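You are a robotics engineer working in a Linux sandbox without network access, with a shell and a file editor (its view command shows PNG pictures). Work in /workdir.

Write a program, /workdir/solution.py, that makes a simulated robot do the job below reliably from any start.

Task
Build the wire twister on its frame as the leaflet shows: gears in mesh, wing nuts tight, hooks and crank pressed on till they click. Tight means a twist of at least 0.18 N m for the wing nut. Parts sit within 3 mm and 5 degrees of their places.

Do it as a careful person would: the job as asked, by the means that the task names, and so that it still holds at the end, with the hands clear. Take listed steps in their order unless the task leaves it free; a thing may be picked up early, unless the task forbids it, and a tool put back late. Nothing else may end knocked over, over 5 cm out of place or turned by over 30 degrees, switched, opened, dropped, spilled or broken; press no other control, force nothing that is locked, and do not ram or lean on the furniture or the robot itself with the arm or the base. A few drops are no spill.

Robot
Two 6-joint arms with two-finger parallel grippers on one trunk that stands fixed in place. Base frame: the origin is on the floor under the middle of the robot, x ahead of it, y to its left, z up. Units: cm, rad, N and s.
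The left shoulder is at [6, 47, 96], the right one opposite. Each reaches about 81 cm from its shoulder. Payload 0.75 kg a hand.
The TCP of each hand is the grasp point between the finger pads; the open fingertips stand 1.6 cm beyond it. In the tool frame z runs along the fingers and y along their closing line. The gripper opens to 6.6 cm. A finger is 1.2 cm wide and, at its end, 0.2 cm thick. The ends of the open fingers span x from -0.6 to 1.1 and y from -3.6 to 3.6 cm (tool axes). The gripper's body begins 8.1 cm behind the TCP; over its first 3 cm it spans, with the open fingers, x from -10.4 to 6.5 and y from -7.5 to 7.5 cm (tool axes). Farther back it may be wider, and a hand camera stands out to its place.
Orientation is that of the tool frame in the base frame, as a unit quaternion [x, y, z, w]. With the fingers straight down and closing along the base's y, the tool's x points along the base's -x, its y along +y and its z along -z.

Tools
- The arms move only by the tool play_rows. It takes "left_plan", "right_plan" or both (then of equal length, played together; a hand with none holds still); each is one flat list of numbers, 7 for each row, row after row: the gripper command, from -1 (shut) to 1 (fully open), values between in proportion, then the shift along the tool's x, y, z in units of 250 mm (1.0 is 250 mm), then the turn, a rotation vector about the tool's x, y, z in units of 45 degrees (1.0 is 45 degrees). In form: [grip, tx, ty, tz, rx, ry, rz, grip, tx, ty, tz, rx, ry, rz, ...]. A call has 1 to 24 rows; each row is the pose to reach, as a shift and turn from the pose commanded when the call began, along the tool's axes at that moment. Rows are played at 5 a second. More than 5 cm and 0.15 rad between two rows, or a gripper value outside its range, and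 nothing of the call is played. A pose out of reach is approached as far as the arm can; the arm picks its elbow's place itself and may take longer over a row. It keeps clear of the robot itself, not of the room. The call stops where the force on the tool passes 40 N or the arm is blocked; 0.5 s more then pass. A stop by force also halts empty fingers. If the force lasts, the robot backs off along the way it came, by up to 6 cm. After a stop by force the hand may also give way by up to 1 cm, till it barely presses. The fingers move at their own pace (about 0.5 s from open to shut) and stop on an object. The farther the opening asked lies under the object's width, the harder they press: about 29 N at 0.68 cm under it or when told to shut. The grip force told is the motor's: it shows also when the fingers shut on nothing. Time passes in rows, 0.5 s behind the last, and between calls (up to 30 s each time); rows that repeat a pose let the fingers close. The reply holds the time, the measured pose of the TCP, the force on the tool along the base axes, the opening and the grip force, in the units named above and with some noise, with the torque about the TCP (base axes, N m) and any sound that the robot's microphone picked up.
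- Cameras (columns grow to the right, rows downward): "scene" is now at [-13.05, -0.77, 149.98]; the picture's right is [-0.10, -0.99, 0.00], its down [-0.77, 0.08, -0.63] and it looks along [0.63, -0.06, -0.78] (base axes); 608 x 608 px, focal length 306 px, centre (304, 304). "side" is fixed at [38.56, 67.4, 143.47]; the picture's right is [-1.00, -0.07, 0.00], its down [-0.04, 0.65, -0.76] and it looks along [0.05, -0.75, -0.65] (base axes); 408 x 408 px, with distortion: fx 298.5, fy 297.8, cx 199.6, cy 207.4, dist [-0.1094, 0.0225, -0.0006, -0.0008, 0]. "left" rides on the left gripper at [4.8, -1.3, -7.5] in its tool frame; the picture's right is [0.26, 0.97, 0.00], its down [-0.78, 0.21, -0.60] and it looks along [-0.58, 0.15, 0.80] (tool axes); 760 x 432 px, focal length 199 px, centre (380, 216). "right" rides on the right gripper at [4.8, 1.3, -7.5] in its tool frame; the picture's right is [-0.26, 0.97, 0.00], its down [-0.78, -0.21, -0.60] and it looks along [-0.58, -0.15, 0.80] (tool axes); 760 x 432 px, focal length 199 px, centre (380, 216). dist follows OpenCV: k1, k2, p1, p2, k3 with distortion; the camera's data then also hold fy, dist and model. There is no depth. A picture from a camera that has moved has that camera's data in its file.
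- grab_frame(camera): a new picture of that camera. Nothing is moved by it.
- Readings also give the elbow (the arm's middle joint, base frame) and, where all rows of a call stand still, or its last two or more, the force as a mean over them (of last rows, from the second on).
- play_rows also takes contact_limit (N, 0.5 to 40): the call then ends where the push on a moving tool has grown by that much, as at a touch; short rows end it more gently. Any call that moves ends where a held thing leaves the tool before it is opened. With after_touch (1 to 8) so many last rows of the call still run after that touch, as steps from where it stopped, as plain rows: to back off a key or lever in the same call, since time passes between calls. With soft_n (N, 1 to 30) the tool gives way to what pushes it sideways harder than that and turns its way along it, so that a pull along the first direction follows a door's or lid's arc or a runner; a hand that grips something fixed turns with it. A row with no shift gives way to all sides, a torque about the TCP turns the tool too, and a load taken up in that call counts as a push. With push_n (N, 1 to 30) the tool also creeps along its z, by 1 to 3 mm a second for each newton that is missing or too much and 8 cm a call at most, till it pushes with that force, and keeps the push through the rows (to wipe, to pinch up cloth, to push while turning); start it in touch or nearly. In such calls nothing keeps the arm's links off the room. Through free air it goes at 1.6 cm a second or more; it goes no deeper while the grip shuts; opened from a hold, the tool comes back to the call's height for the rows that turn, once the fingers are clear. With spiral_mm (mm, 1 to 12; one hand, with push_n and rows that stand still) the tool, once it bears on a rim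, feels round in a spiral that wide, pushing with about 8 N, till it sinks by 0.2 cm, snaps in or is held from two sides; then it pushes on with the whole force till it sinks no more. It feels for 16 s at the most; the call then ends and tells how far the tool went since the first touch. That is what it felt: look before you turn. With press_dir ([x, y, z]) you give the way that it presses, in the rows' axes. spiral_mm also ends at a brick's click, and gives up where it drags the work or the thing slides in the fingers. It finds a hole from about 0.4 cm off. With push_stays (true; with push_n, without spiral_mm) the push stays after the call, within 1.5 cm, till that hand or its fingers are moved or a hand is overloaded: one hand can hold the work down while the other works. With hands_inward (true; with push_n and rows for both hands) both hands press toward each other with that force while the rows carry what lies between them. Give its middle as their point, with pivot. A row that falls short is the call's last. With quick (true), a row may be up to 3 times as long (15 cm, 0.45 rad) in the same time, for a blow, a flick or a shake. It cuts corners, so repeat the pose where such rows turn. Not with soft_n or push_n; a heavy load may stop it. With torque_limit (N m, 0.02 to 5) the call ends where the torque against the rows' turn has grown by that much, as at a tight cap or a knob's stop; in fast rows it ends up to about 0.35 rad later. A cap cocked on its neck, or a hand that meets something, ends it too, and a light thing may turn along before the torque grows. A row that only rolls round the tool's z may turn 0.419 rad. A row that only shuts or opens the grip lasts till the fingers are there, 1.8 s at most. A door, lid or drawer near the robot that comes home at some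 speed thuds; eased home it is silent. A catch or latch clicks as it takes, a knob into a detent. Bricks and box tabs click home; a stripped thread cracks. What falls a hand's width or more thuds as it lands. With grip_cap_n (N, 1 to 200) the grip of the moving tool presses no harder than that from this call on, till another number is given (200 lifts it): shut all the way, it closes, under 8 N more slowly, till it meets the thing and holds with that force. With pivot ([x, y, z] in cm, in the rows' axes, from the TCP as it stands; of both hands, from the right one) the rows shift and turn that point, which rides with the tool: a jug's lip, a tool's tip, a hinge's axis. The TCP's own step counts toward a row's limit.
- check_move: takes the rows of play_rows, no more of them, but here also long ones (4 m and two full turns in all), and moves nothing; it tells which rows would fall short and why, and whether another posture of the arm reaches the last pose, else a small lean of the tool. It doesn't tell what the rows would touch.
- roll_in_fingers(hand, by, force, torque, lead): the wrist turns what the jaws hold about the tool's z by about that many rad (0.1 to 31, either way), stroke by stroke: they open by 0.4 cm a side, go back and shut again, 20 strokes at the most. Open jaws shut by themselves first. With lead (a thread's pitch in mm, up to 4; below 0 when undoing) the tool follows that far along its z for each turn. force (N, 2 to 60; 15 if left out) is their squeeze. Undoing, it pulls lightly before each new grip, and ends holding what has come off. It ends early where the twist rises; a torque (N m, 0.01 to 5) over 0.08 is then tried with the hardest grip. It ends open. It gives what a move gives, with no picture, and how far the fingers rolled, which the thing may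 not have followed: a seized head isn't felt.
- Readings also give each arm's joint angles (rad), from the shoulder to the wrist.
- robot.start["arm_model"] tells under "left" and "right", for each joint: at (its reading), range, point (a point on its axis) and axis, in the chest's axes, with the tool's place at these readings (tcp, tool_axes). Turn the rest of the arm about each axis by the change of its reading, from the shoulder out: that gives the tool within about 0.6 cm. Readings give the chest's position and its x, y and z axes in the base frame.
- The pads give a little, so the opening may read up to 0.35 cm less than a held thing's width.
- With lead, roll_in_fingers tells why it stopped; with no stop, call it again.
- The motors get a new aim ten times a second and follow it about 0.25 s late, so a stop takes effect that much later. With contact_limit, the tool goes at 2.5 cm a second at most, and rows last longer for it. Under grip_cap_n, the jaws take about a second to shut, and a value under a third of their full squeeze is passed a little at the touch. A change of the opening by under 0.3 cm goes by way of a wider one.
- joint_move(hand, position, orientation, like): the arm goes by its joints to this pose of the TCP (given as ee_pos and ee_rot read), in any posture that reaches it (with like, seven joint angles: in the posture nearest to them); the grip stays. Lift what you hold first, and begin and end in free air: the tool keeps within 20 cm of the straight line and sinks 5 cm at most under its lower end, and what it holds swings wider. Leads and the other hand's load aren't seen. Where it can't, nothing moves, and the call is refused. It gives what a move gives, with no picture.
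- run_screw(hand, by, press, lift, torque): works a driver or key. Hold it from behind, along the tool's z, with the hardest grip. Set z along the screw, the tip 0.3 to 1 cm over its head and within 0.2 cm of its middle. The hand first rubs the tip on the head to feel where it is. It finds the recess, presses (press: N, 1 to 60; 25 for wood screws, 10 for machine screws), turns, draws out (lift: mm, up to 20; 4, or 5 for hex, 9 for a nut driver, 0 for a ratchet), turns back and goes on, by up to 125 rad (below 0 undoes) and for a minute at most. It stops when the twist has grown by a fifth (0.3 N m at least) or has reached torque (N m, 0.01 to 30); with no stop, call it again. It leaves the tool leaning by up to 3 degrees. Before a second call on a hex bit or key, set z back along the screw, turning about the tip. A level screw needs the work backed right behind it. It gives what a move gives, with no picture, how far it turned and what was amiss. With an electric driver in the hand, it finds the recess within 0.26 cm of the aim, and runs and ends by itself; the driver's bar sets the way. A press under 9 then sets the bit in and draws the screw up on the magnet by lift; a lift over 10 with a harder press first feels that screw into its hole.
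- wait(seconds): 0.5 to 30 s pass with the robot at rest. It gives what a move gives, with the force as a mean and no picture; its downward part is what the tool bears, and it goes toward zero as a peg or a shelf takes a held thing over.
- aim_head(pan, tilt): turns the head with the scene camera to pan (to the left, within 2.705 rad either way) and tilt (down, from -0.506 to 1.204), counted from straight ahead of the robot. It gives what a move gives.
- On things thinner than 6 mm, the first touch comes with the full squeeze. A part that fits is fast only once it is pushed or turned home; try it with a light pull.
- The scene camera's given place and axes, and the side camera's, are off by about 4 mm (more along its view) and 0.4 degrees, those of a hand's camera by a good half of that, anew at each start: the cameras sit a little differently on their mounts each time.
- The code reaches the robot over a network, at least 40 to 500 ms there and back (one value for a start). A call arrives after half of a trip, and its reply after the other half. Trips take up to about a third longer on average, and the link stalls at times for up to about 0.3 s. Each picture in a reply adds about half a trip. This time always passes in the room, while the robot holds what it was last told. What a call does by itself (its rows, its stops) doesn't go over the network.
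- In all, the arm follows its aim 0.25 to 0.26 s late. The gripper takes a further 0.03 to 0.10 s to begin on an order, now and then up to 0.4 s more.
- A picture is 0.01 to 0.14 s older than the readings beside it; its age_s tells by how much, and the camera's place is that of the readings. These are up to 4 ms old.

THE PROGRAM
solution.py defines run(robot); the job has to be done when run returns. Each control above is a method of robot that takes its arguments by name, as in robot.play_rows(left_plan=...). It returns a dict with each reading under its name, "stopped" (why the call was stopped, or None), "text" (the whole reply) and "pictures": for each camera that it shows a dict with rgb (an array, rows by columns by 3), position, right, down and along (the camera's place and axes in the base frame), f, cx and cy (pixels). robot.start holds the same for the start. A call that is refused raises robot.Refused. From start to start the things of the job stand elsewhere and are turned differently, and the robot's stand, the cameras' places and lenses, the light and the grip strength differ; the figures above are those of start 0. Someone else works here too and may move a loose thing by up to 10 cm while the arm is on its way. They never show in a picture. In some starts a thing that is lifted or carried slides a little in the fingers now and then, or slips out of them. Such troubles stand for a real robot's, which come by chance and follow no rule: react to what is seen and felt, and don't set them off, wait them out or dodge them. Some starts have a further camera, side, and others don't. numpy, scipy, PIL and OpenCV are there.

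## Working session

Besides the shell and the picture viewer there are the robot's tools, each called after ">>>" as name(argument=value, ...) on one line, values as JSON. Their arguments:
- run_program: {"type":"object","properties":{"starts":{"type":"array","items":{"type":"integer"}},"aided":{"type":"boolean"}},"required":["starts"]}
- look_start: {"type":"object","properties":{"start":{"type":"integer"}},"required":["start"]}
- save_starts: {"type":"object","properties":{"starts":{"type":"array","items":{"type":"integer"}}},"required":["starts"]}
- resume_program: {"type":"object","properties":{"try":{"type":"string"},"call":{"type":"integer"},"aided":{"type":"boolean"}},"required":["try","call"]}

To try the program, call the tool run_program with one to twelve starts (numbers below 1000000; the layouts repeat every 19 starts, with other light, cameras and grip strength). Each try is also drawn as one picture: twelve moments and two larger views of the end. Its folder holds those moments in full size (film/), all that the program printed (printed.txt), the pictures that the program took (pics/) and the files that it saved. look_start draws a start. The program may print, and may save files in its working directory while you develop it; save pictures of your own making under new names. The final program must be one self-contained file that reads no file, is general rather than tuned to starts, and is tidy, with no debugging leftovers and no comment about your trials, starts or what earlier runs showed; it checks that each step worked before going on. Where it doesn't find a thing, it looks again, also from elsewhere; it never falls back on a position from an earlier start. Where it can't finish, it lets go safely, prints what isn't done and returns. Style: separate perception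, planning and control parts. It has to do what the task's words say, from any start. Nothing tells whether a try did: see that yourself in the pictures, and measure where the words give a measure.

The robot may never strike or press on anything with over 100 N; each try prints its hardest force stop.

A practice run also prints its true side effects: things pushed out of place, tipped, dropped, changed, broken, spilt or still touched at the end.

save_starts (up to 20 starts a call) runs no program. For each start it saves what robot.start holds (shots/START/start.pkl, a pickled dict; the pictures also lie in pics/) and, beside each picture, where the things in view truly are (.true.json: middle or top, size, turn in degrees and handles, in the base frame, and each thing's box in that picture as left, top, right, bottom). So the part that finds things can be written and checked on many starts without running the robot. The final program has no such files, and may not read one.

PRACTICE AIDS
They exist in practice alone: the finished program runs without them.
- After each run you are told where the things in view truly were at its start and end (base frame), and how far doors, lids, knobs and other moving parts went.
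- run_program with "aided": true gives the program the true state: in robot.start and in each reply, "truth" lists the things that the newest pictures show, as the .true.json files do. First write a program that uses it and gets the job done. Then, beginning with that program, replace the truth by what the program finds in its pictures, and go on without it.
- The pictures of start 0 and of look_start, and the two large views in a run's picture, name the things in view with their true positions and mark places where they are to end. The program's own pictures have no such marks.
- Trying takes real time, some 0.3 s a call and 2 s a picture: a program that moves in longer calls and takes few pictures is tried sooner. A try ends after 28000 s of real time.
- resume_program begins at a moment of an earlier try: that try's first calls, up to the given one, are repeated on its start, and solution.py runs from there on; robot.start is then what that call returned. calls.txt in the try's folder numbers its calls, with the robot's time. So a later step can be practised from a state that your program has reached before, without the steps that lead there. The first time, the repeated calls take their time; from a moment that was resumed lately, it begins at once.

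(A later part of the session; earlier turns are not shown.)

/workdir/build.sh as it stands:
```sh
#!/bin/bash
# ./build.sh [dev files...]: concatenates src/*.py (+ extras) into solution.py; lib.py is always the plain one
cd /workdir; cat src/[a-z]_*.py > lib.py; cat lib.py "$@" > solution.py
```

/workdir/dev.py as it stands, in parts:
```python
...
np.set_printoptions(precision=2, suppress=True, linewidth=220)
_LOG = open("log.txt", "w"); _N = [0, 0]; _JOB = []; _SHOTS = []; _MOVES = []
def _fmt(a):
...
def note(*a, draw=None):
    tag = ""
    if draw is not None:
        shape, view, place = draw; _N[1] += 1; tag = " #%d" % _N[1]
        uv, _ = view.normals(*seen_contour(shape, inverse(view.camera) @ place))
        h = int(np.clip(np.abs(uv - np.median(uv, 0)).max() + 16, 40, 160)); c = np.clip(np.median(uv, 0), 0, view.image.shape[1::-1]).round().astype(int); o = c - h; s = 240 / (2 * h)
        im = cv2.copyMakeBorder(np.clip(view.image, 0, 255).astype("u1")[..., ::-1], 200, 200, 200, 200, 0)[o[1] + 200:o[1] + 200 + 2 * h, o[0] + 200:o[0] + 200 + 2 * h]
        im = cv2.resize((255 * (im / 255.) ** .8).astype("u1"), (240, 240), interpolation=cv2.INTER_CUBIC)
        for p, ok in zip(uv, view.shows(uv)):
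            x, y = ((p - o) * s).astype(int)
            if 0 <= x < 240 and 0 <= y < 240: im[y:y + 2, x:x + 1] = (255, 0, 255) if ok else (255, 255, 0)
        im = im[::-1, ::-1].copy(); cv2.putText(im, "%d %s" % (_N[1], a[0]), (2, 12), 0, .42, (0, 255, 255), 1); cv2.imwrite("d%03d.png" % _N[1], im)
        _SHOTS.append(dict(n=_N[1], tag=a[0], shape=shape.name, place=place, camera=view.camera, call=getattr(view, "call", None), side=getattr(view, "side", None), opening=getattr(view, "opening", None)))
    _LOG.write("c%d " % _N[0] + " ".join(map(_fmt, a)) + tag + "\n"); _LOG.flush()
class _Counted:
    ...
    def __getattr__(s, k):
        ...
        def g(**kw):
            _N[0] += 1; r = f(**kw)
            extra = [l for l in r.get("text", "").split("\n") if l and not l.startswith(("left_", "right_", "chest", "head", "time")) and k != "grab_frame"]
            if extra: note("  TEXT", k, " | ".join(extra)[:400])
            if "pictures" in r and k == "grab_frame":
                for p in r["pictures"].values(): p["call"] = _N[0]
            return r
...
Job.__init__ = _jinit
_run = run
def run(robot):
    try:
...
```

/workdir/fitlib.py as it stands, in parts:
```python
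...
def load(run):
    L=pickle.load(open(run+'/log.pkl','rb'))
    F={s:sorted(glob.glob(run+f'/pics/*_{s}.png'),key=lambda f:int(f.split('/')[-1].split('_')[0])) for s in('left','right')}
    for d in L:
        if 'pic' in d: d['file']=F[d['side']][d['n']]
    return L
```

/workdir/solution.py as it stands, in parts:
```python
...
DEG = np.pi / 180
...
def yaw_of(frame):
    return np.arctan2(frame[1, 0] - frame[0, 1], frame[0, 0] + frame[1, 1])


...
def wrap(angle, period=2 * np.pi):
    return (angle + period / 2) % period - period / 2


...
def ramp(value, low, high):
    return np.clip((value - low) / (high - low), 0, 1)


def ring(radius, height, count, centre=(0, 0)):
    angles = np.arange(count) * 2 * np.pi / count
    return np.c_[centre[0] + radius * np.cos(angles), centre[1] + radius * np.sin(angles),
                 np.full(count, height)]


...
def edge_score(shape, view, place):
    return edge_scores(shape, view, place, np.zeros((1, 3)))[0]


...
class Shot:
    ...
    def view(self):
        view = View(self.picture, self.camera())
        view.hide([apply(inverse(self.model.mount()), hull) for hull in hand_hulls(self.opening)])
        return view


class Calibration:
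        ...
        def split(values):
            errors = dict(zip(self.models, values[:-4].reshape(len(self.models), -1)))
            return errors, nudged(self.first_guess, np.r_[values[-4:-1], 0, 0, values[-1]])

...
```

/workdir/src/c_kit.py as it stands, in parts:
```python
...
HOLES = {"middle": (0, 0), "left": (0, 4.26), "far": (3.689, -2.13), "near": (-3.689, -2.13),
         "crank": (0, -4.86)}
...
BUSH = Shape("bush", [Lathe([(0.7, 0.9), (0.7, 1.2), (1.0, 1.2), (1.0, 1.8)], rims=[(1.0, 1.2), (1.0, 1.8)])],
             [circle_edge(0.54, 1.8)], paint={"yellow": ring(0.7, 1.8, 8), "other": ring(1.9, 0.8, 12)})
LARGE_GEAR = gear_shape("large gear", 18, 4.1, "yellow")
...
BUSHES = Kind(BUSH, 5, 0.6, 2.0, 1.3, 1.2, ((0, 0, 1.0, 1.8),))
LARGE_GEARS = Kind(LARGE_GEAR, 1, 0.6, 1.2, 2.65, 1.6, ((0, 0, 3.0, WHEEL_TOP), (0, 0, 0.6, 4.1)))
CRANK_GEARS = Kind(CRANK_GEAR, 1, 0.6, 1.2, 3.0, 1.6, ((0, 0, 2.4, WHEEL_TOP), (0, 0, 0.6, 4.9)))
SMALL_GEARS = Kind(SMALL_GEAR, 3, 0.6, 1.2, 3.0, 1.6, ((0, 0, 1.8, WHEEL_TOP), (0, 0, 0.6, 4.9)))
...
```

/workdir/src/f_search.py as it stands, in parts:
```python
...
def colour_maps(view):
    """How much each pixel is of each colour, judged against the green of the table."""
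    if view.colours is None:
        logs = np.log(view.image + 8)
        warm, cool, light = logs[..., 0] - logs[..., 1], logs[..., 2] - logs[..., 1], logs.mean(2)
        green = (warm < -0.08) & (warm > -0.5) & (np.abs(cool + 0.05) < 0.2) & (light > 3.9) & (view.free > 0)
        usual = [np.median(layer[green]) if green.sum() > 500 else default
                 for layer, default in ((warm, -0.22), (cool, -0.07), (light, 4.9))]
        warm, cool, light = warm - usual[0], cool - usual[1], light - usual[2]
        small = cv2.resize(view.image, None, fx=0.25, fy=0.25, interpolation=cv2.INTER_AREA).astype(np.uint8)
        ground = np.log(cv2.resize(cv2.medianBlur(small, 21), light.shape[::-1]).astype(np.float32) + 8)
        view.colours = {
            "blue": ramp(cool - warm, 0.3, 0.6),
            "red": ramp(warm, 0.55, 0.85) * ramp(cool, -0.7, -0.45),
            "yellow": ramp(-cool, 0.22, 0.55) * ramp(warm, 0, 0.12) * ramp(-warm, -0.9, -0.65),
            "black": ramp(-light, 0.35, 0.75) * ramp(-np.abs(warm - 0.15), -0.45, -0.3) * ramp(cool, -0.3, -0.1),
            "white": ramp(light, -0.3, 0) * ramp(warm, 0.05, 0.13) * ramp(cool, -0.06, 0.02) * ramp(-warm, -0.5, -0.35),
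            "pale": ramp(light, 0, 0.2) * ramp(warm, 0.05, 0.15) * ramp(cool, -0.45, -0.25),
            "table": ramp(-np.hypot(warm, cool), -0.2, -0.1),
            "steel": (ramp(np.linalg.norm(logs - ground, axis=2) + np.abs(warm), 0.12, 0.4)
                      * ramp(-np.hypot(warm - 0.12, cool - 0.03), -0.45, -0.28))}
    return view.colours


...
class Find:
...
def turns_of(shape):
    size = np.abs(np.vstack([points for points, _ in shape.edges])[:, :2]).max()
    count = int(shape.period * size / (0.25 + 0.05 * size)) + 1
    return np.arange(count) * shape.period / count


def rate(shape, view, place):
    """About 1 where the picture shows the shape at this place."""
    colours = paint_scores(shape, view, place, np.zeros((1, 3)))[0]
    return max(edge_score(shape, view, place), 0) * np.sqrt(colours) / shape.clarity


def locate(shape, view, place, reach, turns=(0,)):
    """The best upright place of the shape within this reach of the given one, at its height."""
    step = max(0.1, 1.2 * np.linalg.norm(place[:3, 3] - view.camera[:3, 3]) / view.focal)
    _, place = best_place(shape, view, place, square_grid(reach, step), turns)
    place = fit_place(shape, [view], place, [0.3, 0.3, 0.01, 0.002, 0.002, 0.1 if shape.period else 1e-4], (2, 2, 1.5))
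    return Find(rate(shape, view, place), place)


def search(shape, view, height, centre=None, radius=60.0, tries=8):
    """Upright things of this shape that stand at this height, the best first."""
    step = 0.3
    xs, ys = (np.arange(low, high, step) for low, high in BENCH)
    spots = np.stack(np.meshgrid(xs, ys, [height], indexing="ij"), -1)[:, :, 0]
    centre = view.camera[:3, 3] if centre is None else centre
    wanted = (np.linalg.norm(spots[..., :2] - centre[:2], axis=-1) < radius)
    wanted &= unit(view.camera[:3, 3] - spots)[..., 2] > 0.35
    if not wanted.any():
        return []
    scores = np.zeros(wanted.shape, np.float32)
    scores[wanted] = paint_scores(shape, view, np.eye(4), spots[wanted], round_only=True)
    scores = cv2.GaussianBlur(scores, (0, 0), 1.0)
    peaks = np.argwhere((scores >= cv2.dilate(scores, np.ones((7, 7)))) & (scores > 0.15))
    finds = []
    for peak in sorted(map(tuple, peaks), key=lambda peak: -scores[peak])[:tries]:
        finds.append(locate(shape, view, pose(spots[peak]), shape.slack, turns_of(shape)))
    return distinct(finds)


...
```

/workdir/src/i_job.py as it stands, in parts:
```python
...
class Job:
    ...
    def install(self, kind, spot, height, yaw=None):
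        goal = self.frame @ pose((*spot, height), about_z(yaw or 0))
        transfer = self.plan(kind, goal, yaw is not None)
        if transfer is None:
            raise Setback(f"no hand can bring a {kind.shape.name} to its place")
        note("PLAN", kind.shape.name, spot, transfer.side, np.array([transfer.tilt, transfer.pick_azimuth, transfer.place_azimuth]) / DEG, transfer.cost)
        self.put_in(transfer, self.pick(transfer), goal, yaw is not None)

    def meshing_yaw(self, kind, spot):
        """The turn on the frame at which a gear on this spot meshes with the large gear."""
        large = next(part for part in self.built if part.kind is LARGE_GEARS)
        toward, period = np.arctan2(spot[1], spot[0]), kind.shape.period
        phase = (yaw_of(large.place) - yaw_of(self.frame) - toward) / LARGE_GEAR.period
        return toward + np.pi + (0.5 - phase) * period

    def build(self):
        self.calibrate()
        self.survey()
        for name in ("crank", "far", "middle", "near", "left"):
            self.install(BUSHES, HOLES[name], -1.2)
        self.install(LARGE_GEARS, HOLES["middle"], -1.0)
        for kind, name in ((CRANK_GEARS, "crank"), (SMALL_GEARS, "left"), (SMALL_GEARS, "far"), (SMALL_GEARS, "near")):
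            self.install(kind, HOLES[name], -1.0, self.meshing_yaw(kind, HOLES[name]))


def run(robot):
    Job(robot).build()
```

```bash
cd /workdir && python3 -c "
import json
d=json.load(open('shots/0/pics/000_scene.true.json'))
print(type(d)); 
for t in (d if isinstance(d,list) else d.get('things',d)): print(t)
"; cat runs/012_start0/printed.txt | head -60
```

```text
<class 'dict'>
{'name': 'flanged bush', 'centre': [35.6, 25.4, 75.5], 'size': [2.0, 2.0, 1.8], 'yaw': -86.0, 'tilt': 0, 'foot_top_z': [74.6, 76.4], 'box': [189, 341, 197, 349]}
{'name': 'flanged bush', 'centre': [36.0, 20.4, 75.5], 'size': [2.0, 2.0, 1.8], 'yaw': -86.0, 'tilt': 0, 'foot_top_z': [74.6, 76.4], 'box': [207, 339, 215, 346]}
{'name': 'flanged bush', 'centre': [36.4, 15.5, 75.5], 'size': [2.0, 2.0, 1.8], 'yaw': -86.0, 'tilt': 0, 'foot_top_z': [74.6, 76.4], 'box': [225, 336, 233, 343]}
{'name': 'flanged bush', 'centre': [36.7, 10.5, 75.5], 'size': [2.0, 2.0, 1.8], 'yaw': -86.0, 'tilt': 0, 'foot_top_z': [74.6, 76.4], 'box': [243, 333, 250, 341]}
{'name': 'flanged bush', 'centre': [37.1, 5.5, 75.5], 'size': [2.0, 2.0, 1.8], 'yaw': -86.0, 'tilt': 0, 'foot_top_z': [74.6, 76.4], 'box': [260, 331, 268, 338]}
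{'name': 'large gear', 'centre': [67.1, -22.8, 76.6], 'size': [6.0, 5.9, 4.1], 'yaw': -85.0, 'tilt': 0, 'foot_top_z': [74.6, 78.7], 'box': [333, 251, 350, 264]}
{'name': 'small gear', 'centre': [57.2, -22.3, 77.0], 'size': [3.6, 3.4, 4.9], 'yaw': -85.0, 'tilt': 0, 'foot_top_z': [74.6, 79.5], 'box': [340, 270, 351, 281]}
{'name': 'small gear', 'centre': [61.1, -27.8, 77.0], 'size': [3.6, 3.4, 4.9], 'yaw': -85.0, 'tilt': 0, 'foot_top_z': [74.6, 79.5], 'box': [354, 260, 364, 272]}
{'name': 'small gear', 'centre': [58.2, -33.8, 77.0], 'size': [3.6, 3.4, 4.9], 'yaw': -85.0, 'tilt': 0, 'foot_top_z': [74.6, 79.5], 'box': [373, 265, 384, 277]}
{'name': 'crank gear', 'centre': [67.8, -31.6, 77.0], 'size': [4.8, 4.7, 4.9], 'yaw': -85.0, 'tilt': 0, 'foot_top_z': [74.6, 79.5], 'box': [359, 246, 372, 259]}
{'name': 'spacer sleeve', 'centre': [46.9, 29.6, 75.1], 'size': [1.8, 1.8, 2.2], 'yaw': -109.0, 'tilt': 0, 'foot_top_z': [74.0, 76.2], 'box': [181, 312, 189, 321]}
{'name': 'spacer sleeve', 'centre': [51.8, 22.5, 75.1], 'size': [1.8, 1.8, 2.2], 'yaw': -58.0, 'tilt': 0, 'foot_top_z': [74.0, 76.2], 'box': [206, 298, 213, 306]}
{'name': 'gear cover', 'centre': [62.8, 15.4, 75.2], 'size': [16.4, 12.4, 2.5], 'yaw': -93.0, 'tilt': 0, 'foot_top_z': [74.0, 76.5], 'box': [207, 263, 259, 292]}
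{'name': 'wing nut', 'centre': [42.2, -22.3, 75.0], 'size': [3.6, 1.7, 2.1], 'yaw': -79.0, 'tilt': 0, 'foot_top_z': [74.0, 76.1], 'box': [349, 311, 360, 319]}
{'name': 'wing nut', 'centre': [46.2, -18.9, 75.0], 'size': [3.6, 1.7, 2.1], 'yaw': -93.0, 'tilt': 0, 'foot_top_z': [74.0, 76.1], 'box': [335, 303, 347, 310]}
{'name': 'wire hook', 'centre': [47.6, -40.6, 76.1], 'size': [1.9, 1.9, 4.1], 'yaw': -94.0, 'tilt': 0, 'foot_top_z': [74.0, 78.1], 'box': [403, 291, 410, 301]}
^^^^^^^^^^^^^^
  File "solution.py", line 1267, in install
    self.put_in(transfer, self.pick(transfer), goal, yaw is not None)
                          ~~~~~~~~~^^^^^^^^^^
  File "solution.py", line 1197, in pick
    raise Setback(f"the {shape.name} is gone")
<run_path>.Setback: the bush is gone
```

```bash
cd /workdir && python3 - <<'E'
import re
p='src/f_search.py';s=open(p).read()
s=s.replace('''        view.colours = {
            "blue"''','''        glare = ramp(view.image.min(2), 195, 230)
        view.colours = {
            "blue"''')
s=s.replace('''                      * ramp(-np.hypot(warm - 0.12, cool - 0.03), -0.45, -0.28))}
''','''                      * ramp(-np.hypot(warm - 0.12, cool - 0.03), -0.45, -0.28))}
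        view.colours["brass"] = np.maximum(view.colours["yellow"], 0.8 * glare)
''')
s=s.replace('''    return max(edge_score(shape, view, place), 0) * np.sqrt(colours) / shape.clarity''','''    return max(edge_score(shape, view, place), 0) * np.sqrt(max(colours, floor)) / shape.clarity''')
s=s.replace('''def rate(shape, view, place):
    """About 1 where the picture shows the shape at this place."""''','''def rate(shape, view, place, floor=0.0):
    """About 1 where the picture shows the shape at this place; its colours count at least the floor."""''')
s=s.replace('def locate(shape, view, place, reach, turns=(0,)):','def locate(shape, view, place, reach, turns=(0,), floor=0.5):')
s=s.replace('return Find(rate(shape, view, place), place)','return Find(rate(shape, view, place, floor), place)')
s=s.replace('shape.slack, turns_of(shape)))','shape.slack, turns_of(shape), 0.0))')
open(p,'w').write(s)
p='src/c_kit.py';s=open(p).read()
s=s.replace('paint={"yellow": ring(0.7, 1.8, 8), "other": ring(1.9, 0.8, 12)}','paint={"brass": ring(0.7, 1.8, 8), "other": ring(1.9, 0.8, 12)}')
open(p,'w').write(s)
p='src/i_job.py';s=open(p).read()
a=s.index('    def build(self):');b=s.index('def run(robot)')
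s=s[:a]+'''    def steps(self):
        yield self.calibrate,
        yield self.survey,
        for name in ("crank", "far", "middle", "near", "left"):
            yield self.install, BUSHES, HOLES[name], -1.2
        yield self.install, LARGE_GEARS, HOLES["middle"], -1.0, 0.0
        for kind, name in ((CRANK_GEARS, "crank"), (SMALL_GEARS, "left"), (SMALL_GEARS, "far"), (SMALL_GEARS, "near")):
            yield self.install_gear, kind, HOLES[name]

    def install_gear(self, kind, spot):
        self.install(kind, spot, -1.0, self.meshing_yaw(kind, spot))

    def build(self):
        for step, *arguments in self.steps():
            step(*arguments)


'''+s[b:]
open(p,'w').write(s)
p='dev.py';s=open(p).read()
s=s.replace('''if l and not l.startswith(("left_", "right_", "chest", "head", "time")) and k != "grab_frame"]''','''if l and not l.startswith(("left_", "right_", "chest", "head", "time", "truth")) and "joints allow" not in l and k != "grab_frame"]
            if r.get("truth"): _TRUTH[:] = r["truth"]''')
s=s.replace('_MOVES = []','_MOVES = []; _TRUTH = []; RESUME = None; STOP = 99')
s=s.replace('''    _LOG.write("c%d "''','''        near = [t for t in _TRUTH if "centre" in t and np.linalg.norm(np.array(t["centre"][:2]) - place[:2, 3]) < 2 and shape.name.split()[-1] in t["name"]]
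        if near: t = near[0]; tag += " T(%.1f %.1f %.1f mm yaw %.0f tilt %s)" % (*(10 * (np.r_[t["centre"][:2], t["foot_top_z"][0]] - place[:3, 3])), wrap(t["yaw"] * DEG - yaw_of(place), shape.period or 1e-6) / DEG, t["tilt"])
    _LOG.write("c%d "''')
s=s.replace('_run = run\n','''import io as _io
_CONST = {id(v): k for k, v in list(globals().items()) if isinstance(v, (Kind, Shape))}
_CLS = {k: v for k, v in list(globals().items()) if isinstance(v, type) and v.__module__ == Job.__module__}
class _P(_pk.Pickler):
    def persistent_id(s, o):
        if isinstance(o, _Counted): return "robot"
        if isinstance(o, type) and _CLS.get(o.__name__) is o: return o.__name__
        return _CONST.get(id(o))
def _save(job, index):
    for a in job.arms.values(): a.reply = {k: v for k, v in a.reply.items() if k != "pictures"}
    with open("ck%02d.pkl" % index, "wb") as f: _P(f).dump((_N[0], index, job.__dict__))
    note("CHECKPOINT", index)
def _load(robot, blob):
    class U(_pk.Unpickler):
        def persistent_load(s, k): return robot if k == "robot" else globals()[k]
    return U(_io.BytesIO(blob)).load()
def _resumed(robot):
    import base64, zlib
    _N[0], index, state = _load(robot, zlib.decompress(base64.b64decode(RESUME)))
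    job = Job.__new__(Job); job.__dict__.update(state); _JOB.append(job)
    return job, index + 1
def _run(robot):
    job, first = _resumed(robot) if RESUME else (Job(robot), 0)
    for index, (step, *arguments) in enumerate(job.steps()):
        if first <= index <= STOP:
            step(*arguments); _save(job, index)
''')
open(p,'w').write(s)
E
cat > res.sh <<'E'
#!/bin/bash
# ./res.sh RUN INDEX [STOP] [extra files]: builds solution.py to resume after checkpoint INDEX of RUN; prints the call number
cd /workdir; run=$1; i=$(printf %02d $2); stop=${3:-99}; shift; shift; shift
python3 -c "
import base64,zlib
print('RESUME = %r; STOP = $stop'%base64.b64encode(zlib.compress(open('runs/$run/ck$i.pkl','rb').read())).decode())" > /tmp/resume_blob.py
./build.sh dev.py /tmp/resume_blob.py "$@"; grep "CHECKPOINT $((10#$i))\$" runs/$run/log.txt
E
chmod +x res.sh; ./build.sh dev.py; python3 -c "import solution"; rm -f log.txt
```

```text
(no output)
```

>>> run_program(starts=[0,3], aided=true)

```text
start 0: the program ran to its end; ended at 781 s after 333 calls; force stops 2, the hardest at 40 N; side effects: none; picture: runs/013_start0/film.png
truly, at the start (base frame, cm): flanged bush middle [35.6, 25.4, 75.5], turned -86.0 degrees; flanged bush middle [36.0, 20.4, 75.5], turned -86.0 degrees; flanged bush middle [36.4, 15.5, 75.5], turned -86.0 degrees; flanged bush middle [36.7, 10.5, 75.5], turned -86.0 degrees; flanged bush middle [37.1, 5.5, 75.5], turned -86.0 degrees; large gear middle [67.1, -22.8, 76.6], turned -85.0 degrees; small gear middle [57.2, -22.3, 77.0], turned -85.0 degrees; small gear middle [61.1, -27.8, 77.0], turned -85.0 degrees; small gear middle [58.2, -33.8, 77.0], turned -85.0 degrees; crank gear middle [67.8, -31.6, 77.0],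 turned -85.0 degrees; spacer sleeve middle [46.9, 29.6, 75.1], turned -109.0 degrees; spacer sleeve middle [51.8, 22.5, 75.1], turned -58.0 degrees; gear cover middle [62.8, 15.4, 75.2], turned -93.0 degrees; wing nut middle [42.2, -22.3, 75.0], turned -79.0 degrees; wing nut middle [46.2, -18.9, 75.0], turned -93.0 degrees; wire hook middle [47.6, -40.6, 76.1], turned -94.0 degrees
truly, at the end (base frame, cm): flanged bush middle [56.5, 0.8, 76.3], turned -56.0 degrees; flanged bush middle [52.8, -5.6, 76.3], turned -48.0 degrees; flanged bush middle [56.5, -3.5, 76.3], turned -104.0 degrees; flanged bush middle [60.2, -5.7, 76.3], turned -110.0 degrees; flanged bush middle [56.5, -8.4, 76.3], turned -71.0 degrees; large gear middle [58.8, -1.7, 78.6], turned -96.0 degrees; small gear middle [57.4, -22.3, 77.0], turned -84.0 degrees; small gear middle [52.2, -4.2, 78.9], turned -11.0 degrees; small gear middle [58.5, -33.8, 77.0], turned -84.0 degrees; crank gear middle [56.5, -8.4, 78.2], turned -116.0 degrees; spacer sleeve middle [46.9, 29.6, 75.1], turned -109.0 degrees; spacer sleeve middle [51.8, 22.5, 75.1], turned -58.0 degrees; gear cover middle [62.8, 15.4, 75.2], turned -93.0 degrees; wing nut middle [42.2, -22.3, 75.0], turned -79.0 degrees; wing nut middle [46.2, -18.9, 75.0], turned -93.0 degrees; wire hook middle [47.6, -40.6, 76.1], turned -94.0 degrees
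ion.py", line 1269, in install
    self.put_in(transfer, self.pick(transfer), goal, yaw is not None)
                          ~~~~~~~~~^^^^^^^^^^
  File "solution.py", line 1215, in pick
    raise Setback(f"the fingers missed the {shape.name}")
<run_path>.Setback: the fingers missed the small gear

start 3: the program ran to its end; ended at 868 s after 382 calls; force stops 0; side effects: none; picture: runs/013_start3/film.png
truly, at the start (base frame, cm): flanged bush middle [38.1, 27.1, 75.5], turned -99.0 degrees; flanged bush middle [37.3, 22.2, 75.5], turned -99.0 degrees; flanged bush middle [36.5, 17.2, 75.5], turned -99.0 degrees; flanged bush middle [35.7, 12.3, 75.5], turned -99.0 degrees; flanged bush middle [35.0, 7.4, 75.5], turned -99.0 degrees; large gear middle [62.1, -23.7, 76.6], turned -92.0 degrees; small gear middle [52.3, -22.0, 77.0], turned -92.0 degrees; small gear middle [55.5, -27.9, 77.0], turned -92.0 degrees; small gear middle [51.9, -33.6, 77.0], turned -92.0 degrees; crank gear middle [61.8, -32.5, 77.0], turned -92.0 degrees; spacer sleeve middle [46.7, 22.1, 75.1], turned -90.0 degrees; spacer sleeve middle [70.0, 22.1, 75.1], turned -79.0 degrees; gear cover middle [59.6, 17.1, 75.2], turned -91.0 degrees; wing nut middle [39.7, -18.8, 75.0], turned -75.0 degrees; wing nut middle [35.7, -20.7, 75.0], turned -90.0 degrees; wire hook middle [36.4, -38.6, 76.1], turned -78.0 degrees
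truly, at the end (base frame, cm): flanged bush middle [56.5, 0.7, 76.3], turned -152.0 degrees; flanged bush middle [52.8, -5.6, 76.3], turned -65.0 degrees; flanged bush middle [56.5, -3.5, 76.3], turned -63.0 degrees; flanged bush middle [60.2, -5.7, 76.3], turned -126.0 degrees; flanged bush middle [56.5, -8.4, 76.3], turned -128.0 degrees; large gear middle [56.5, -3.5, 77.8], turned -100.0 degrees; small gear middle [47.3, -0.7, 75.5], turned 4.0 degrees; small gear middle [56.5, 0.7, 78.2], turned -15.0 degrees; small gear middle [43.6, -8.7, 75.5], turned 144.0 degrees; crank gear middle [56.5, -8.4, 78.2], turned -117.0 degrees; spacer sleeve middle [46.7, 22.1, 75.1], turned -90.0 degrees; spacer sleeve middle [70.0, 22.1, 75.1], turned -79.0 degrees; gear cover middle [59.6, 17.1, 75.2], turned -91.0 degrees; wing nut middle [39.7, -18.8, 75.0], turned -75.0 degrees; wing nut middle [35.7, -20.7, 75.0], turned -90.0 degrees; wire hook middle [36.4, -38.6, 76.1], turned -78.0 degrees
```

```bash
cd /workdir && grep -v "stock\|CHECK" runs/013_start0/log.txt | cut -c1-210 | head -130
```

```text
c35 calibrated 0.83 [56.14 -3.45 76.53] 0.21
c63 PLAN bush (0 -4.86) right [15.   59.37 37.64] 0.18
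c66 look 0.61 [-1.3 3.5 0.0 mm 0.0 -0.0 -0.0 deg] #1 T(3.1 -0.6 0.7 mm yaw -0 tilt 0)
c68 hover (0.54 0.85) [-0.4 -0.1 0.2 mm 0.0 -0.0 -0.0 deg] [36.75  5.55 74.56] #2 T(3.5 -0.5 0.4 mm yaw -0 tilt 0)
c74 grasp miss [0.3 -0.0 -0.7 mm 0.0 -0.1 0.1 deg]
c75 closed 1.85 [0.0 -0.3 -1.1 mm 0.0 -0.1 0.1 deg] [ 0.81 -0.02  3.03]
c78 held 0.82 [-0. -0.  0.] [0.0 0.0 -0.0 mm -0.0 0.0 -0.0 deg] #3 T(2.9 -1.1 1.2 mm yaw -0 tilt 0)
c83 mouth miss [0.7 0.1 1.3 mm -0.1 -0.1 0.0 deg]
c84 pressed [0.0 -0.1 0.1 mm 0.1 0.0 0.0 deg] [2.01 1.75 3.97] 
c85 held 0.91 [ 0.    0.01 -0.  ] [-0.1 0.0 -0.0 mm 0.0 -0.0 0.0 deg] #4 T(3.5 -1.2 0.6 mm yaw -0 tilt 1)
c89 placed 0.85 [-0.3 -0.1 -0.0 mm -0.0 0.0 0.0 deg] #5 T(3.7 -0.8 0.7 mm yaw -0 tilt 0)
c89 PLAN bush (3.69 -2.13) right [27.   61.95 37.58] 0.60
c91 look 0.71 [-1.4 3.0 0.0 mm 0.0 -0.0 -0.0 deg] #6 T(3.3 -0.6 0.7 mm yaw -0 tilt 0)
c93 hover (0.72 0.67) [0.0 -0.1 0.4 mm 0.0 -0.0 0.0 deg] [36.37 10.54 74.57] #7 T(3.3 -0.4 0.3 mm yaw -0 tilt 0)
c99 grasp miss [-0.2 -0.2 -0.1 mm -0.0 0.0 -0.0 deg]
c100 closed 1.88 [-0.3 0.0 -0.2 mm -0.1 0.1 -0.1 deg] [1.15 0.03 2.87]
c103 held 0.77 [-0.02  0.   -0.01] [0.1 0.1 0.2 mm -0.0 -0.0 -0.0 deg] #8 T(2.9 -0.8 0.9 mm yaw -0 tilt 0)
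c110 mouth miss [-0.9 -0.8 -4.5 mm -0.3 0.3 -0.0 deg]
c111 pressed [-0.3 -0.4 -0.2 mm 0.1 0.3 0.0 deg] [7.61 5.17 6.69] 
c112 held 0.93 [ 0.01 -0.   -0.  ] [-0.0 -0.1 0.0 mm 0.0 -0.0 0.0 deg] #9 T(3.0 -0.9 1.5 mm yaw 0 tilt 1)
c116 placed 1.08 [-0.2 -0.4 -0.0 mm 0.0 0.0 0.0 deg] #10 T(3.9 -0.9 0.7 mm yaw 0 tilt 0)
c116 PLAN bush (0 0) right [30.   64.21 40.98] 0.77
c118 look 0.70 [-1.2 0.8 0.0 mm 0.0 -0.0 -0.0 deg] #11 T(3.2 -1.8 0.7 mm yaw -0 tilt 0)
c120 hover (0.43 0.87) [-0.3 -0.4 0.5 mm 0.0 -0.0 -0.0 deg] [35.95 15.34 74.58] #12 T(3.5 -1.4 0.2 mm yaw -0 tilt 0)
c128 grasp miss [0.5 0.9 3.1 mm 0.1 0.1 0.0 deg]
c129 closed 1.88 [0.5 1.1 3.3 mm 0.0 0.0 -0.1 deg] [ 0.94 -0.    2.61]
c132 held 0.74 [-0.05 -0.   -0.  ] [0.3 0.2 0.3 mm -0.0 0.0 -0.0 deg] #13 T(2.4 -0.8 1.2 mm yaw -0 tilt 0)
c136 mouth miss [0.3 -0.0 0.0 mm 0.0 0.0 -0.1 deg]
c137 pressed [-2.9 -2.6 -6.1 mm -0.2 0.3 -0.3 deg] [-8.24 -6.45  7.02] 
c138 wiggled [-0.4 -0.8 -3.7 mm 0.0 -0.0 0.0 deg] [-4.87 -4.42  9.01]
c139 wiggled [0.1 0.1 -3.4 mm -0.0 -0.0 0.2 deg] [-11.97 -10.58  13.86]
c140 wiggled [0.6 0.3 -3.5 mm 0.1 -0.3 0.0 deg] [-11.93 -10.02  13.34]
c141 held 0.56 [-0.01  0.01 -0.02] [-0.0 0.1 0.2 mm 0.0 -0.0 0.0 deg] #14 T(4.4 -1.0 0.2 mm yaw 0 tilt 7)
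c145 placed 0.93 [-0.1 -0.2 -0.0 mm -0.0 0.0 -0.0 deg] #15 T(3.7 -0.3 0.7 mm yaw 0 tilt 0)
c145 PLAN bush (-3.69 -2.13) left [ 33.   -86.94 -48.55] 1.01
c150 look 0.95 [-0.6 -3.6 0.0 mm -0.0 0.0 -0.0 deg] #16 T(2.6 1.5 0.7 mm yaw -0 tilt 0)
c152 hover (0.89 1.01) [-0.1 0.9 0.3 mm -0.0 0.0 0.0 deg] [35.64 20.04 74.56] #17 T(2.6 0.6 0.4 mm yaw -0 tilt 0)
c156 grasp miss [-0.0 -0.1 -0.2 mm -0.0 0.1 0.0 deg]
c157 closed 1.87 [-0.0 -0.0 -0.3 mm 0.0 0.0 0.1 deg] [1.31 0.   2.83]
c161 held 0.76 [-0.05  0.01 -0.  ] [0.3 -0.2 0.3 mm -0.0 -0.0 -0.0 deg] #18 T(3.7 -0.6 1.2 mm yaw 0 tilt 0)
c169 mouth miss [0.6 -1.0 0.6 mm -0.2 -0.2 -0.1 deg]
c170 pressed [-0.0 -0.6 -0.4 mm -0.1 0.1 -0.1 deg] [-2.68  3.2   4.12] 
c171 held 0.80 [ 0.01  0.   -0.01] [-0.1 0.2 0.0 mm -0.0 -0.0 -0.0 deg] #19 T(3.4 -0.8 1.4 mm yaw -0 tilt 1)
c175 placed 1.07 [-0.2 0.5 -0.0 mm 0.0 0.0 0.0 deg] #20 T(3.6 -0.6 0.7 mm yaw -0 tilt 0)
c175 PLAN bush (0 4.26) left [ 30.   -81.5  -42.66] 0.75
c178 look 0.94 [0.4 -3.6 0.0 mm -0.0 -0.0 -0.0 deg] #21 T(2.6 2.3 0.7 mm yaw -0 tilt 0)
c180 hover (0.92 0.94) [0.1 0.7 0.5 mm -0.0 -0.0 0.0 deg] [35.35 25.04 74.59] #22 T(2.5 1.6 0.1 mm yaw -0 tilt 0)
c188 grasp miss [0.2 -0.1 -0.1 mm -0.1 0.1 -0.0 deg]
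c189 closed 1.87 [-0.3 0.3 -0.4 mm 0.2 0.3 0.2 deg] [ 1.27 -0.04  2.85]
c193 held 0.73 [-0.01  0.01 -0.02] [0.1 0.0 0.2 mm -0.0 -0.0 -0.0 deg] #23 T(3.6 -1.0 1.4 mm yaw 0 tilt 1)
c201 mouth miss [-1.5 -0.4 0.7 mm -0.0 0.1 -0.2 deg]
c202 pressed [-4.2 2.5 -11.1 mm 0.9 1.2 -0.3 deg] [-10.39  10.33  12.04] 
c203 wiggled [0.2 -0.7 -0.3 mm 0.1 -0.0 -0.1 deg] [-8.    6.62  8.56]
c204 held 0.63 [-0.   -0.   -0.03] [-0.1 0.0 0.2 mm -0.0 -0.0 0.0 deg] #24 T(4.0 -0.5 1.1 mm yaw 0 tilt 5)
c208 placed 1.15 [-0.4 0.3 -0.0 mm 0.0 0.0 -0.0 deg] #25 T(4.2 -0.4 0.7 mm yaw 0 tilt 0)
c208 PLAN large gear (0 0) right [24.   15.87 40.98] 0.44
c212 look 1.22 [-0.2 -0.3 -0.0 mm 0.0 0.0 0.1 deg] #26 T(4.6 -0.5 0.7 mm yaw -0 tilt 0)
c214 hover (1.23 1.24) [1.3 0.3 -1.6 mm 0.0 0.1 0.0 deg] [ 66.77 -22.72  74.37] #27 T(3.3 -0.8 2.3 mm yaw -0 tilt 0)
c224 grasp miss [0.2 0.0 -2.8 mm -0.1 -0.1 0.1 deg]
c225 closed 1.08 [-1.1 0.1 -2.9 mm -0.0 0.4 0.3 deg] [1.82 0.05 4.33]
c228 held 0.60 [-0.02  0.01  0.01] [0.3 0.1 0.0 mm 0.0 0.0 -0.2 deg] #28 T(1.8 -0.9 1.2 mm yaw 0 tilt 0)
c234   TEXT play_rows stops so far: 1, the hardest at 40 N | stopped in row 4 (right hand): the force on the tool passed its limit at 40 N (the readings are from after the stop); the commanded pose is now the m
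c234 mouth miss [-3.5 -3.3 -16.5 mm -1.2 1.1 -0.2 deg]
c235   TEXT play_rows stops so far: 1, the hardest at 40 N
c235 pressed [-4.2 -4.2 -14.6 mm -1.3 1.8 -0.2 deg] [8.69 9.35 9.53] 
c236   TEXT play_rows stops so far: 1, the hardest at 40 N
c236 wiggled [-4.3 -5.5 -24.9 mm -1.7 1.5 -0.0 deg] [-23.64 -24.61   8.09]
c237   TEXT play_rows stops so far: 1, the hardest at 40 N
c238   TEXT play_rows stops so far: 1, the hardest at 40 N
c238 wiggled [-3.3 -5.1 -14.4 mm -1.1 1.6 -0.3 deg] [ 9.12  9.46 11.01]
c239   TEXT play_rows stops so far: 2, the hardest at 40 N | stopped in row 11 (right hand): the force on the tool passed its limit at 40 N (the readings are from after the stop); the commanded pose is now the 
c239 wiggled [-4.8 -4.1 -39.7 mm -1.6 1.5 0.2 deg] [ 8.8  9.1 -1.3]
c240 held 0.65 [-0.04 -0.   -0.01] [0.3 -0.0 0.2 mm 0.0 -0.0 0.9 deg] #29 T(0.9 -2.4 -0.2 mm yaw -0 tilt 2)
c241   TEXT play_rows stops so far: 2, the hardest at 40 N
c242   TEXT play_rows stops so far: 2, the hardest at 40 N
c243   TEXT play_rows stops so far: 2, the hardest at 40 N
c244 placed 0.10 [-3.6 2.6 0.0 mm -0.0 0.0 -1.7 deg] #30
c244 PLAN crank gear (0 -4.86) right [18.    9.56 57.64] 0.29
c245   TEXT play_rows stops so far: 2, the hardest at 40 N
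c246 look 0.94 [0.1 -1.3 -0.0 mm -0.0 0.0 -0.4 deg] #31 T(3.6 -1.3 0.7 mm yaw -0 tilt 0)
c247   TEXT play_rows stops so far: 2, the hardest at 40 N
c248 hover (0.98 0.99) [0.9 -0.0 -1.7 mm -0.0 0.0 -0.0 deg] [ 67.53 -31.48  74.36] #32 T(2.7 -1.2 2.4 mm yaw -0 tilt 0)
c249   TEXT play_rows stops so far: 2, the hardest at 40 N
c250   TEXT play_rows stops so far: 2, the hardest at 40 N
c251   TEXT play_rows stops so far: 2, the hardest at 40 N
c252   TEXT play_rows stops so far: 2, the hardest at 40 N
c253   TEXT play_rows stops so far: 2, the hardest at 40 N
c254   TEXT play_rows stops so far: 2, the hardest at 40 N
c255   TEXT play_rows stops so far: 2, the hardest at 40 N
c256   TEXT play_rows stops so far: 2, the hardest at 40 N
c257   TEXT play_rows stops so far: 2, the hardest at 40 N
c258   TEXT play_rows stops so far: 2, the hardest at 40 N
c258 grasp miss [-2.6 -3.2 -11.0 mm -0.9 1.0 0.2 deg]
c259   TEXT play_rows stops so far: 2, the hardest at 40 N
c259 closed 1.28 [-3.1 -1.4 -11.6 mm -0.9 1.0 0.3 deg] [ 2.16 -0.17  5.5 ]
c260   TEXT play_rows stops so far: 2, the hardest at 40 N
c261   TEXT play_rows stops so far: 2, the hardest at 40 N
c262 held 0.65 [-0.09 -0.08 -0.  ] [0.5 -1.1 0.3 mm -0.0 0.0 -0.1 deg] #33 T(0.4 -1.5 1.4 mm yaw -0 tilt 1)
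c263   TEXT play_rows stops so far: 2, the hardest at 40 N
c264   TEXT play_rows stops so far: 2, the hardest at 40 N
c265   TEXT play_rows stops so far: 2, the hardest at 40 N
c266   TEXT play_rows stops so far: 2, the hardest at 40 N
c267   TEXT play_rows stops so far: 2, the hardest at 40 N
c268   TEXT play_rows stops so far: 2, the hardest at 40 N
c269   TEXT play_rows stops so far: 2, the hardest at 40 N
c270   TEXT play_rows stops so far: 2, the hardest at 40 N
c270 mouth miss [-3.1 -1.8 -10.7 mm -0.6 0.8 0.4 deg]
c271   TEXT play_rows stops so far: 2, the hardest at 40 N
c271 pressed [-1.7 1.0 -6.5 mm -0.1 0.8 1.0 deg] [-6.52 -5.94  1.27] 
c272   TEXT play_rows stops so far: 2, the hardest at 40 N
c272 wiggled [-1.6 0.4 -6.1 mm -0.4 0.4 0.8 deg] [2.43 1.84 2.9 ]
c273   TEXT play_rows stops so far: 2, the hardest at 40 N
c273 wiggled [-1.3 2.2 -2.7 mm -0.3 0.1 0.8 deg] [-13.63 -12.92   0.82]
c274   TEXT play_rows stops so far: 2, the hardest at 40 N
c274 wiggled [-1.5 0.4 -6.7 mm -0.7 0.5 0.7 deg] [11.79  9.63 -1.73]
c275 held 0.56 [-0.    0.03 -0.02] [0.1 0.3 0.2 mm 0.0 0.0 -3.3 deg] #34 T(1.4 -0.8 1.8 mm yaw -2 tilt 1)
c276   TEXT play_rows stops so far: 2, the hardest at 40 N
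c277   TEXT play_rows stops so far: 2, the hardest at 40 N
c278   TEXT play_rows stops so far: 2, the hardest at 40 N
c279 placed 0.99 [2.9 1.1 0.0 mm -0.0 0.0 -2.8 deg] #35 T(0.5 -2.0 2.7 mm yaw 0 tilt 0)
c279 PLAN small gear (0 4.26) right [33.   45.56 43.65] 1.21
c280   TEXT play_rows stops so far: 2, the hardest at 40 N
c281   TEXT play_rows stops so far: 2, the hardest at 40 N
c282 look 1.17 [0.2 0.0 -0.0 mm -0.0 0.0 0.6 deg] #36 T(3.5 -0.3 0.7 mm yaw 0 tilt 0)
c283   TEXT play_rows stops so far: 2, the hardest at 40 N
c284 hover (1.19 1.21) [0.6 0.4 -0.7 mm -0.0 0.0 -0.0 deg] [ 60.81 -27.63  74.46] #37 T(2.9 -0.7 1.4 mm yaw 0 tilt 0)
c285   TEXT play_rows stops so far: 2, the hardest at 40 N
c286   TEXT play_rows stops so far: 2, the hardest at 40 N
c287   TEXT play_rows stops so far: 2, the hardest at 40 N
c288   TEXT play_rows stops so far: 2, the hardest at 40 N
```

```bash
cd /workdir && grep -v "stock\|CHECK\|TEXT" runs/013_start3/log.txt | sed 's/ -\?0\.0 -\?0\.0 -\?0\.0 deg//' | cut -c1-150 | grep -v "look\|closed" | head -90
```

```text
c35 calibrated 0.80 [56.74 -2.88 76.66] 1.03
c77 PLAN bush (0 -4.86) right [18.   61.85 37.68] 0.25
c82 hover (0.71 0.85) [-0.3 -0.3 0.5 mm] [35.05  7.83 74.72] #2 T(-0.5 -4.3 -1.2 mm yaw 0 tilt 0)
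c87 grasp miss [0.0 0.3 0.6 mm 0.2 -0.1 0.1 deg]
c91 held 0.69 [-0.08 -0.02  0.01] [0.7 0.4 0.2 mm] #3 T(-4.2 -7.6 0.9 mm yaw 0 tilt 0)
c97 mouth miss [1.1 0.3 2.2 mm 0.2 -0.4 -0.1 deg]
c98 pressed [-0.2 -0.4 -0.2 mm -0.3 0.3 0.2 deg] [-7.31 -4.85  4.1 ] 
c99 held 0.87 [ 0.01 -0.   -0.  ] [-0.1 -0.1 -0.0 mm] #4 T(-3.4 -6.7 0.5 mm yaw 0 tilt 1)
c103 placed 0.82 [-0.2 -0.2 -0.0 mm] #5 T(-3.1 -6.4 -0.6 mm yaw 0 tilt 0)
c103 PLAN bush (3.69 -2.13) right [30.   63.33 37.67] 0.75
c107 hover (0.73 0.98) [-0.4 -0.7 0.9 mm] [35.77 12.82 74.75] #7 T(-0.7 -5.2 -1.5 mm yaw 0 tilt 0)
c112 grasp miss [0.7 0.4 0.5 mm 0.1 -0.1 0.0 deg]
c116 held 0.69 [-0.06 -0.02  0.  ] [0.6 0.2 0.3 mm] #8 T(-4.3 -7.7 0.1 mm yaw 0 tilt 0)
c122 mouth miss [0.2 0.2 -0.2 mm 0.2 0.1 -0.1 deg]
c123 pressed [-1.3 -0.4 -0.8 mm -0.3 -0.1 0.3 deg] [-10.71  -7.39   3.94] 
c124 held 0.74 [-0.02 -0.01  0.01] [0.3 0.1 -0.0 mm] #9 T(-4.1 -8.2 -0.2 mm yaw -0 tilt 2)
c128 placed 0.85 [0.6 -0.3 -0.0 mm] #10 T(-3.2 -7.3 -0.6 mm yaw -0 tilt 0)
c128 PLAN bush (0 0) left [ 39.   -88.83 -44.51] 1.22
c135 hover (0.75 0.86) [-0.3 -2.2 -1.3 mm] [36.5  17.5  74.54] #12 T(-0.0 -3.0 0.6 mm yaw 0 tilt 0)
c141 grasp miss [0.8 -1.0 0.7 mm -0.2 -0.2 0.1 deg]
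c146 held 0.62 [ 0.01  0.03 -0.  ] [0.2 0.3 -0.0 mm] #13 T(-2.4 -6.5 -1.3 mm yaw 0 tilt 3)
c152 mouth miss [-0.3 0.3 1.6 mm 0.1 0.1 -0.1 deg]
c153 pressed [-3.9 2.3 -11.4 mm 0.9 1.1 -0.1 deg] [-10.53  10.78  10.79] 
c154 wiggled [-0.8 0.3 -0.6 mm -0.1 0.2 0.3 deg] [-0.26  0.26  7.22]
c155 held 0.69 [-0.03  0.01 -0.02] [0.1 -0.0 0.3 mm] #14 T(-3.1 -6.4 -1.0 mm yaw -0 tilt 1)
c159 placed 0.97 [-0.0 0.2 -0.0 mm] #15 T(-2.4 -6.4 -0.6 mm yaw 0 tilt 0)
c159 PLAN bush (-3.69 -2.13) left [ 36.   -83.14 -47.88] 1.05
c164 hover (0.64 0.81) [0.5 -2.7 -1.1 mm] [37.2  22.45 74.55] #17 T(0.0 -2.5 0.5 mm yaw -0 tilt 0)
c170 grasp miss [0.4 0.1 0.6 mm 0.1 0.1 -0.1 deg]
c175 held 0.70 [-0.03 -0.   -0.01] [0.1 -0.2 0.2 mm] #18 T(-2.5 -5.5 -0.7 mm yaw 0 tilt 0)
c181 mouth miss [0.8 -1.0 1.3 mm -0.3 -0.2 -0.0 deg]
c182 pressed [-0.4 0.4 -0.7 mm -0.1 0.0 -0.0 deg] [-8.2   9.89  3.8 ] 
c183 held 0.70 [ 0.01  0.02 -0.03] [-0.0 0.4 0.2 mm] #19 T(-2.7 -5.4 -0.4 mm yaw 0 tilt 0)
c187 placed 1.01 [-0.5 0.3 -0.0 mm] #20 T(-2.4 -5.5 -0.6 mm yaw -0 tilt 0)
c187 PLAN bush (0 4.26) left [ 30.    13.61 -42.01] 0.75
c192 hover (0.85 0.92) [0.7 0.7 -0.3 mm] [37.8  27.37 74.63] #22 T(2.0 -2.7 -0.3 mm yaw 0 tilt 0)
c200 grasp miss [-0.0 1.1 -0.4 mm 0.1 0.2 0.2 deg]
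c205 held 0.72 [ 0.05  0.02 -0.01] [-0.3 0.4 -0.1 mm] #23 T(-2.0 -6.1 -1.3 mm yaw -0 tilt 1)
c209 mouth miss [-0.3 -0.0 0.8 mm -0.0 0.2 -0.2 deg]
c210 pressed [-0.5 -0.4 0.1 mm -0.0 -0.2 0.4 deg] [-9.98  8.74  5.18] 
c211 held 0.82 [ 0.01 -0.01  0.  ] [-0.1 0.0 -0.1 mm] #24 T(-1.5 -6.2 -0.7 mm yaw -0 tilt 1)
c215 placed 1.06 [-0.2 0.6 -0.0 mm] #25 T(-1.4 -7.3 -0.6 mm yaw -0 tilt 0)
c215 PLAN large gear (0 0) right [27.   29.11 41.01] 0.56
c221 hover (1.12 1.26) [1.7 0.8 -1.9 mm] [ 62.68 -23.03  74.47] #27 T(-5.8 -6.7 1.3 mm yaw -1 tilt 0)
c226 grasp miss [-0.5 -0.4 -0.3 mm -0.1 0.0 0.1 deg]
c230 held 0.65 [-0.01 -0.02 -0.01] [0.1 -0.2 0.1 mm] #28 T(-3.8 -6.1 -0.5 mm yaw -1 tilt 0)
c238 mouth miss [0.3 -0.1 2.0 mm 0.0 0.1 -0.2 deg]
c239 pressed [-0.2 0.4 -1.5 mm 0.0 -0.0 -0.3 deg] [-2.43 -2.23  4.32] 
c240 wiggled [-0.5 -0.6 -1.6 mm 0.0 0.1 -0.0 deg] [5.6  4.29 3.79]
c241 wiggled [-0.3 -0.4 -1.6 mm 0.1 -0.1 -0.1 deg] [9.32 8.21 3.92]
c242 wiggled [-0.4 0.4 -1.6 mm 0.0 -0.2 0.2 deg] [-7.22 -7.64  1.78]
c243 held 0.68 [ 0. -0. -0.] [-0.0 -0.0 0.0 mm 0.0 -0.0 -0.3 deg] #29 T(-3.3 -6.7 -0.1 mm yaw -1 tilt 0)
c247 placed 1.10 [1.4 -0.2 0.0 mm -0.0 0.0 -0.1 deg] #30 T(-3.7 -6.0 1.3 mm yaw -1 tilt 0)
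c247 PLAN crank gear (0 -4.86) right [21.   19.81 47.68] 0.38
c251 hover (0.97 1.03) [1.7 0.2 -2.3 mm -0.0 0.0 -0.2 deg] [ 62.48 -31.87  74.44] #32 T(-6.8 -6.3 1.6 mm yaw -1 tilt 0)
c257 grasp miss [-0.3 -0.5 -0.6 mm -0.1 0.0 -0.1 deg]
c261 held 0.42 [ 0.28 -0.01 -0.  ] [-2.7 0.0 -1.0 mm] #33 T(-1.0 -6.2 -4.2 mm yaw 0 tilt 2)
c268 mouth miss [-0.2 -0.3 -2.0 mm -0.1 -0.0 0.1 deg]
c269 pressed [-7.0 -1.3 -18.2 mm -0.9 2.2 0.3 deg] [ 8.65  7.39 17.62] 
c271 wiggled [1.1 -0.3 -4.3 mm 0.0 0.2 0.0 deg] [-3.78 -2.05 12.45]
c272 wiggled [0.6 -0.6 -4.4 mm -0.1 0.3 -0.0 deg] [-7.05 -5.74 12.15]
c273 wiggled [-0.1 -0.0 -4.5 mm 0.2 0.6 0.2 deg] [-2.47 -2.12  9.84]
c274 held 0.17 [0.22 0.01 0.01] [-2.0 0.3 -0.9 mm -0.0 -0.0 -0.3 deg] #34 T(-1.0 -6.4 -2.8 mm yaw 6 tilt 3)
c278 placed 0.43 [-0.5 1.1 -0.0 mm 0.0 -0.0 -0.5 deg] #35 T(-2.7 -7.6 1.4 mm yaw 5 tilt 0)
c278 PLAN small gear (0 4.26) right [36.   -4.42 33.68] 1.37
c282 hover (0.86 1.07) [1.4 -0.6 -1.0 mm] [ 56.07 -27.33  74.56] #37 T(-5.7 -5.7 0.4 mm yaw -1 tilt 0)
c289 grasp miss [0.4 -0.3 0.6 mm -0.2 -0.0 -0.1 deg]
c294 held 0.61 [-0.06 -0.01  0.05] [0.3 0.7 -0.0 mm -0.0 0.0 0.4 deg] #38 T(-2.1 -7.0 -0.7 mm yaw -1 tilt 0)
c302 mouth miss [0.1 -0.8 -1.0 mm 0.1 0.2 0.0 deg]
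c303 pressed [-0.2 0.1 -2.1 mm -0.3 0.1 0.1 deg] [4.63 3.17 7.35] 
c304 wiggled [-1.0 -0.4 -2.0 mm 0.1 0.0 0.2 deg] [12.14  8.52  6.77]
c305 wiggled [-0.5 0.1 -2.0 mm 0.3 0.1 0.4 deg] [ 6.99  5.61 -0.92]
c306 wiggled [-0.3 0.6 -2.1 mm 0.4 -0.1 0.3 deg] [ 5.9   4.52 -0.77]
c307 held 0.48 [-0.06 -0.02  0.04] [0.4 0.6 0.0 mm -0.0 -0.0 1.8 deg] #39 T(-2.0 -7.3 -0.6 mm yaw 0 tilt 1)
c311 placed 0.81 [1.5 2.1 0.0 mm 0.0 0.0 2.8 deg] #40 T(-3.1 -8.8 1.3 mm yaw -1 tilt 0)
c311 PLAN small gear (3.69 -2.13) right [33.    1.76 27.67] 1.22
c316 hover (0.96 1.05) [1.7 -0.3 -1.1 mm -0.0 -0.0 0.1 deg] [ 52.84 -21.43  74.55] #42 T(-5.4 -5.7 0.5 mm yaw -1 tilt 0)
c320 grasp miss [-0.2 0.3 0.2 mm 0.1 0.1 0.2 deg]
c325 held 0.45 [0.02 0.   0.02] [0.0 -0.1 -0.3 mm -0.0 -0.0 -0.2 deg] #43 T(-6.2 -11.4 -2.1 mm yaw -1 tilt 2)
c333 mouth miss [32.2 14.4 -18.2 mm -1.9 1.5 0.3 deg]
c334 pressed [30.5 12.5 -36.3 mm -2.5 2.5 0.5 deg] [-0.6  0.  16.8] 
c336 wiggled [36.4 7.6 -34.9 mm -2.4 1.8 -0.2 deg] [-10.39  -5.57  18.43]
c338 wiggled [37.6 4.8 -33.3 mm -2.4 2.2 -0.8 deg] [-5.77 -2.79 17.48]
c340 wiggled [40.0 3.7 -30.0 mm -2.4 1.9 -1.2 deg] [-8.93 -3.32 15.71]
c341 held 0.18 [-0.19 -0.01  0.01] [-0.2 1.6 1.0 mm -0.0 0.0 -0.1 deg] #44 T(-0.3 14.4 -29.8 mm yaw 1 tilt 0)
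c345 placed 0.08 [-2.9 -2.8 -0.0 mm -0.0 -0.0 0.1 deg] #45
c345 PLAN small gear (-3.69 -2.13) right [18.   17.54 31.68] 0.32
c349 hover (1.08 1.10) [0.3 0.1 -0.8 mm] [ 52.53 -33.1   74.59] #47 T(-6.3 -5.0 0.1 mm yaw -1 tilt 0)
c359 grasp miss [0.6 -3.5 -11.7 mm -1.1 1.1 0.1 deg]
c364 held 0.06 [-0.02 -0.01 -0.01] [-0.1 0.2 0.2 mm -0.0 0.0 -0.3 deg] #48 T(-3.4 -6.4 -1.6 mm yaw -1 tilt 5)
```

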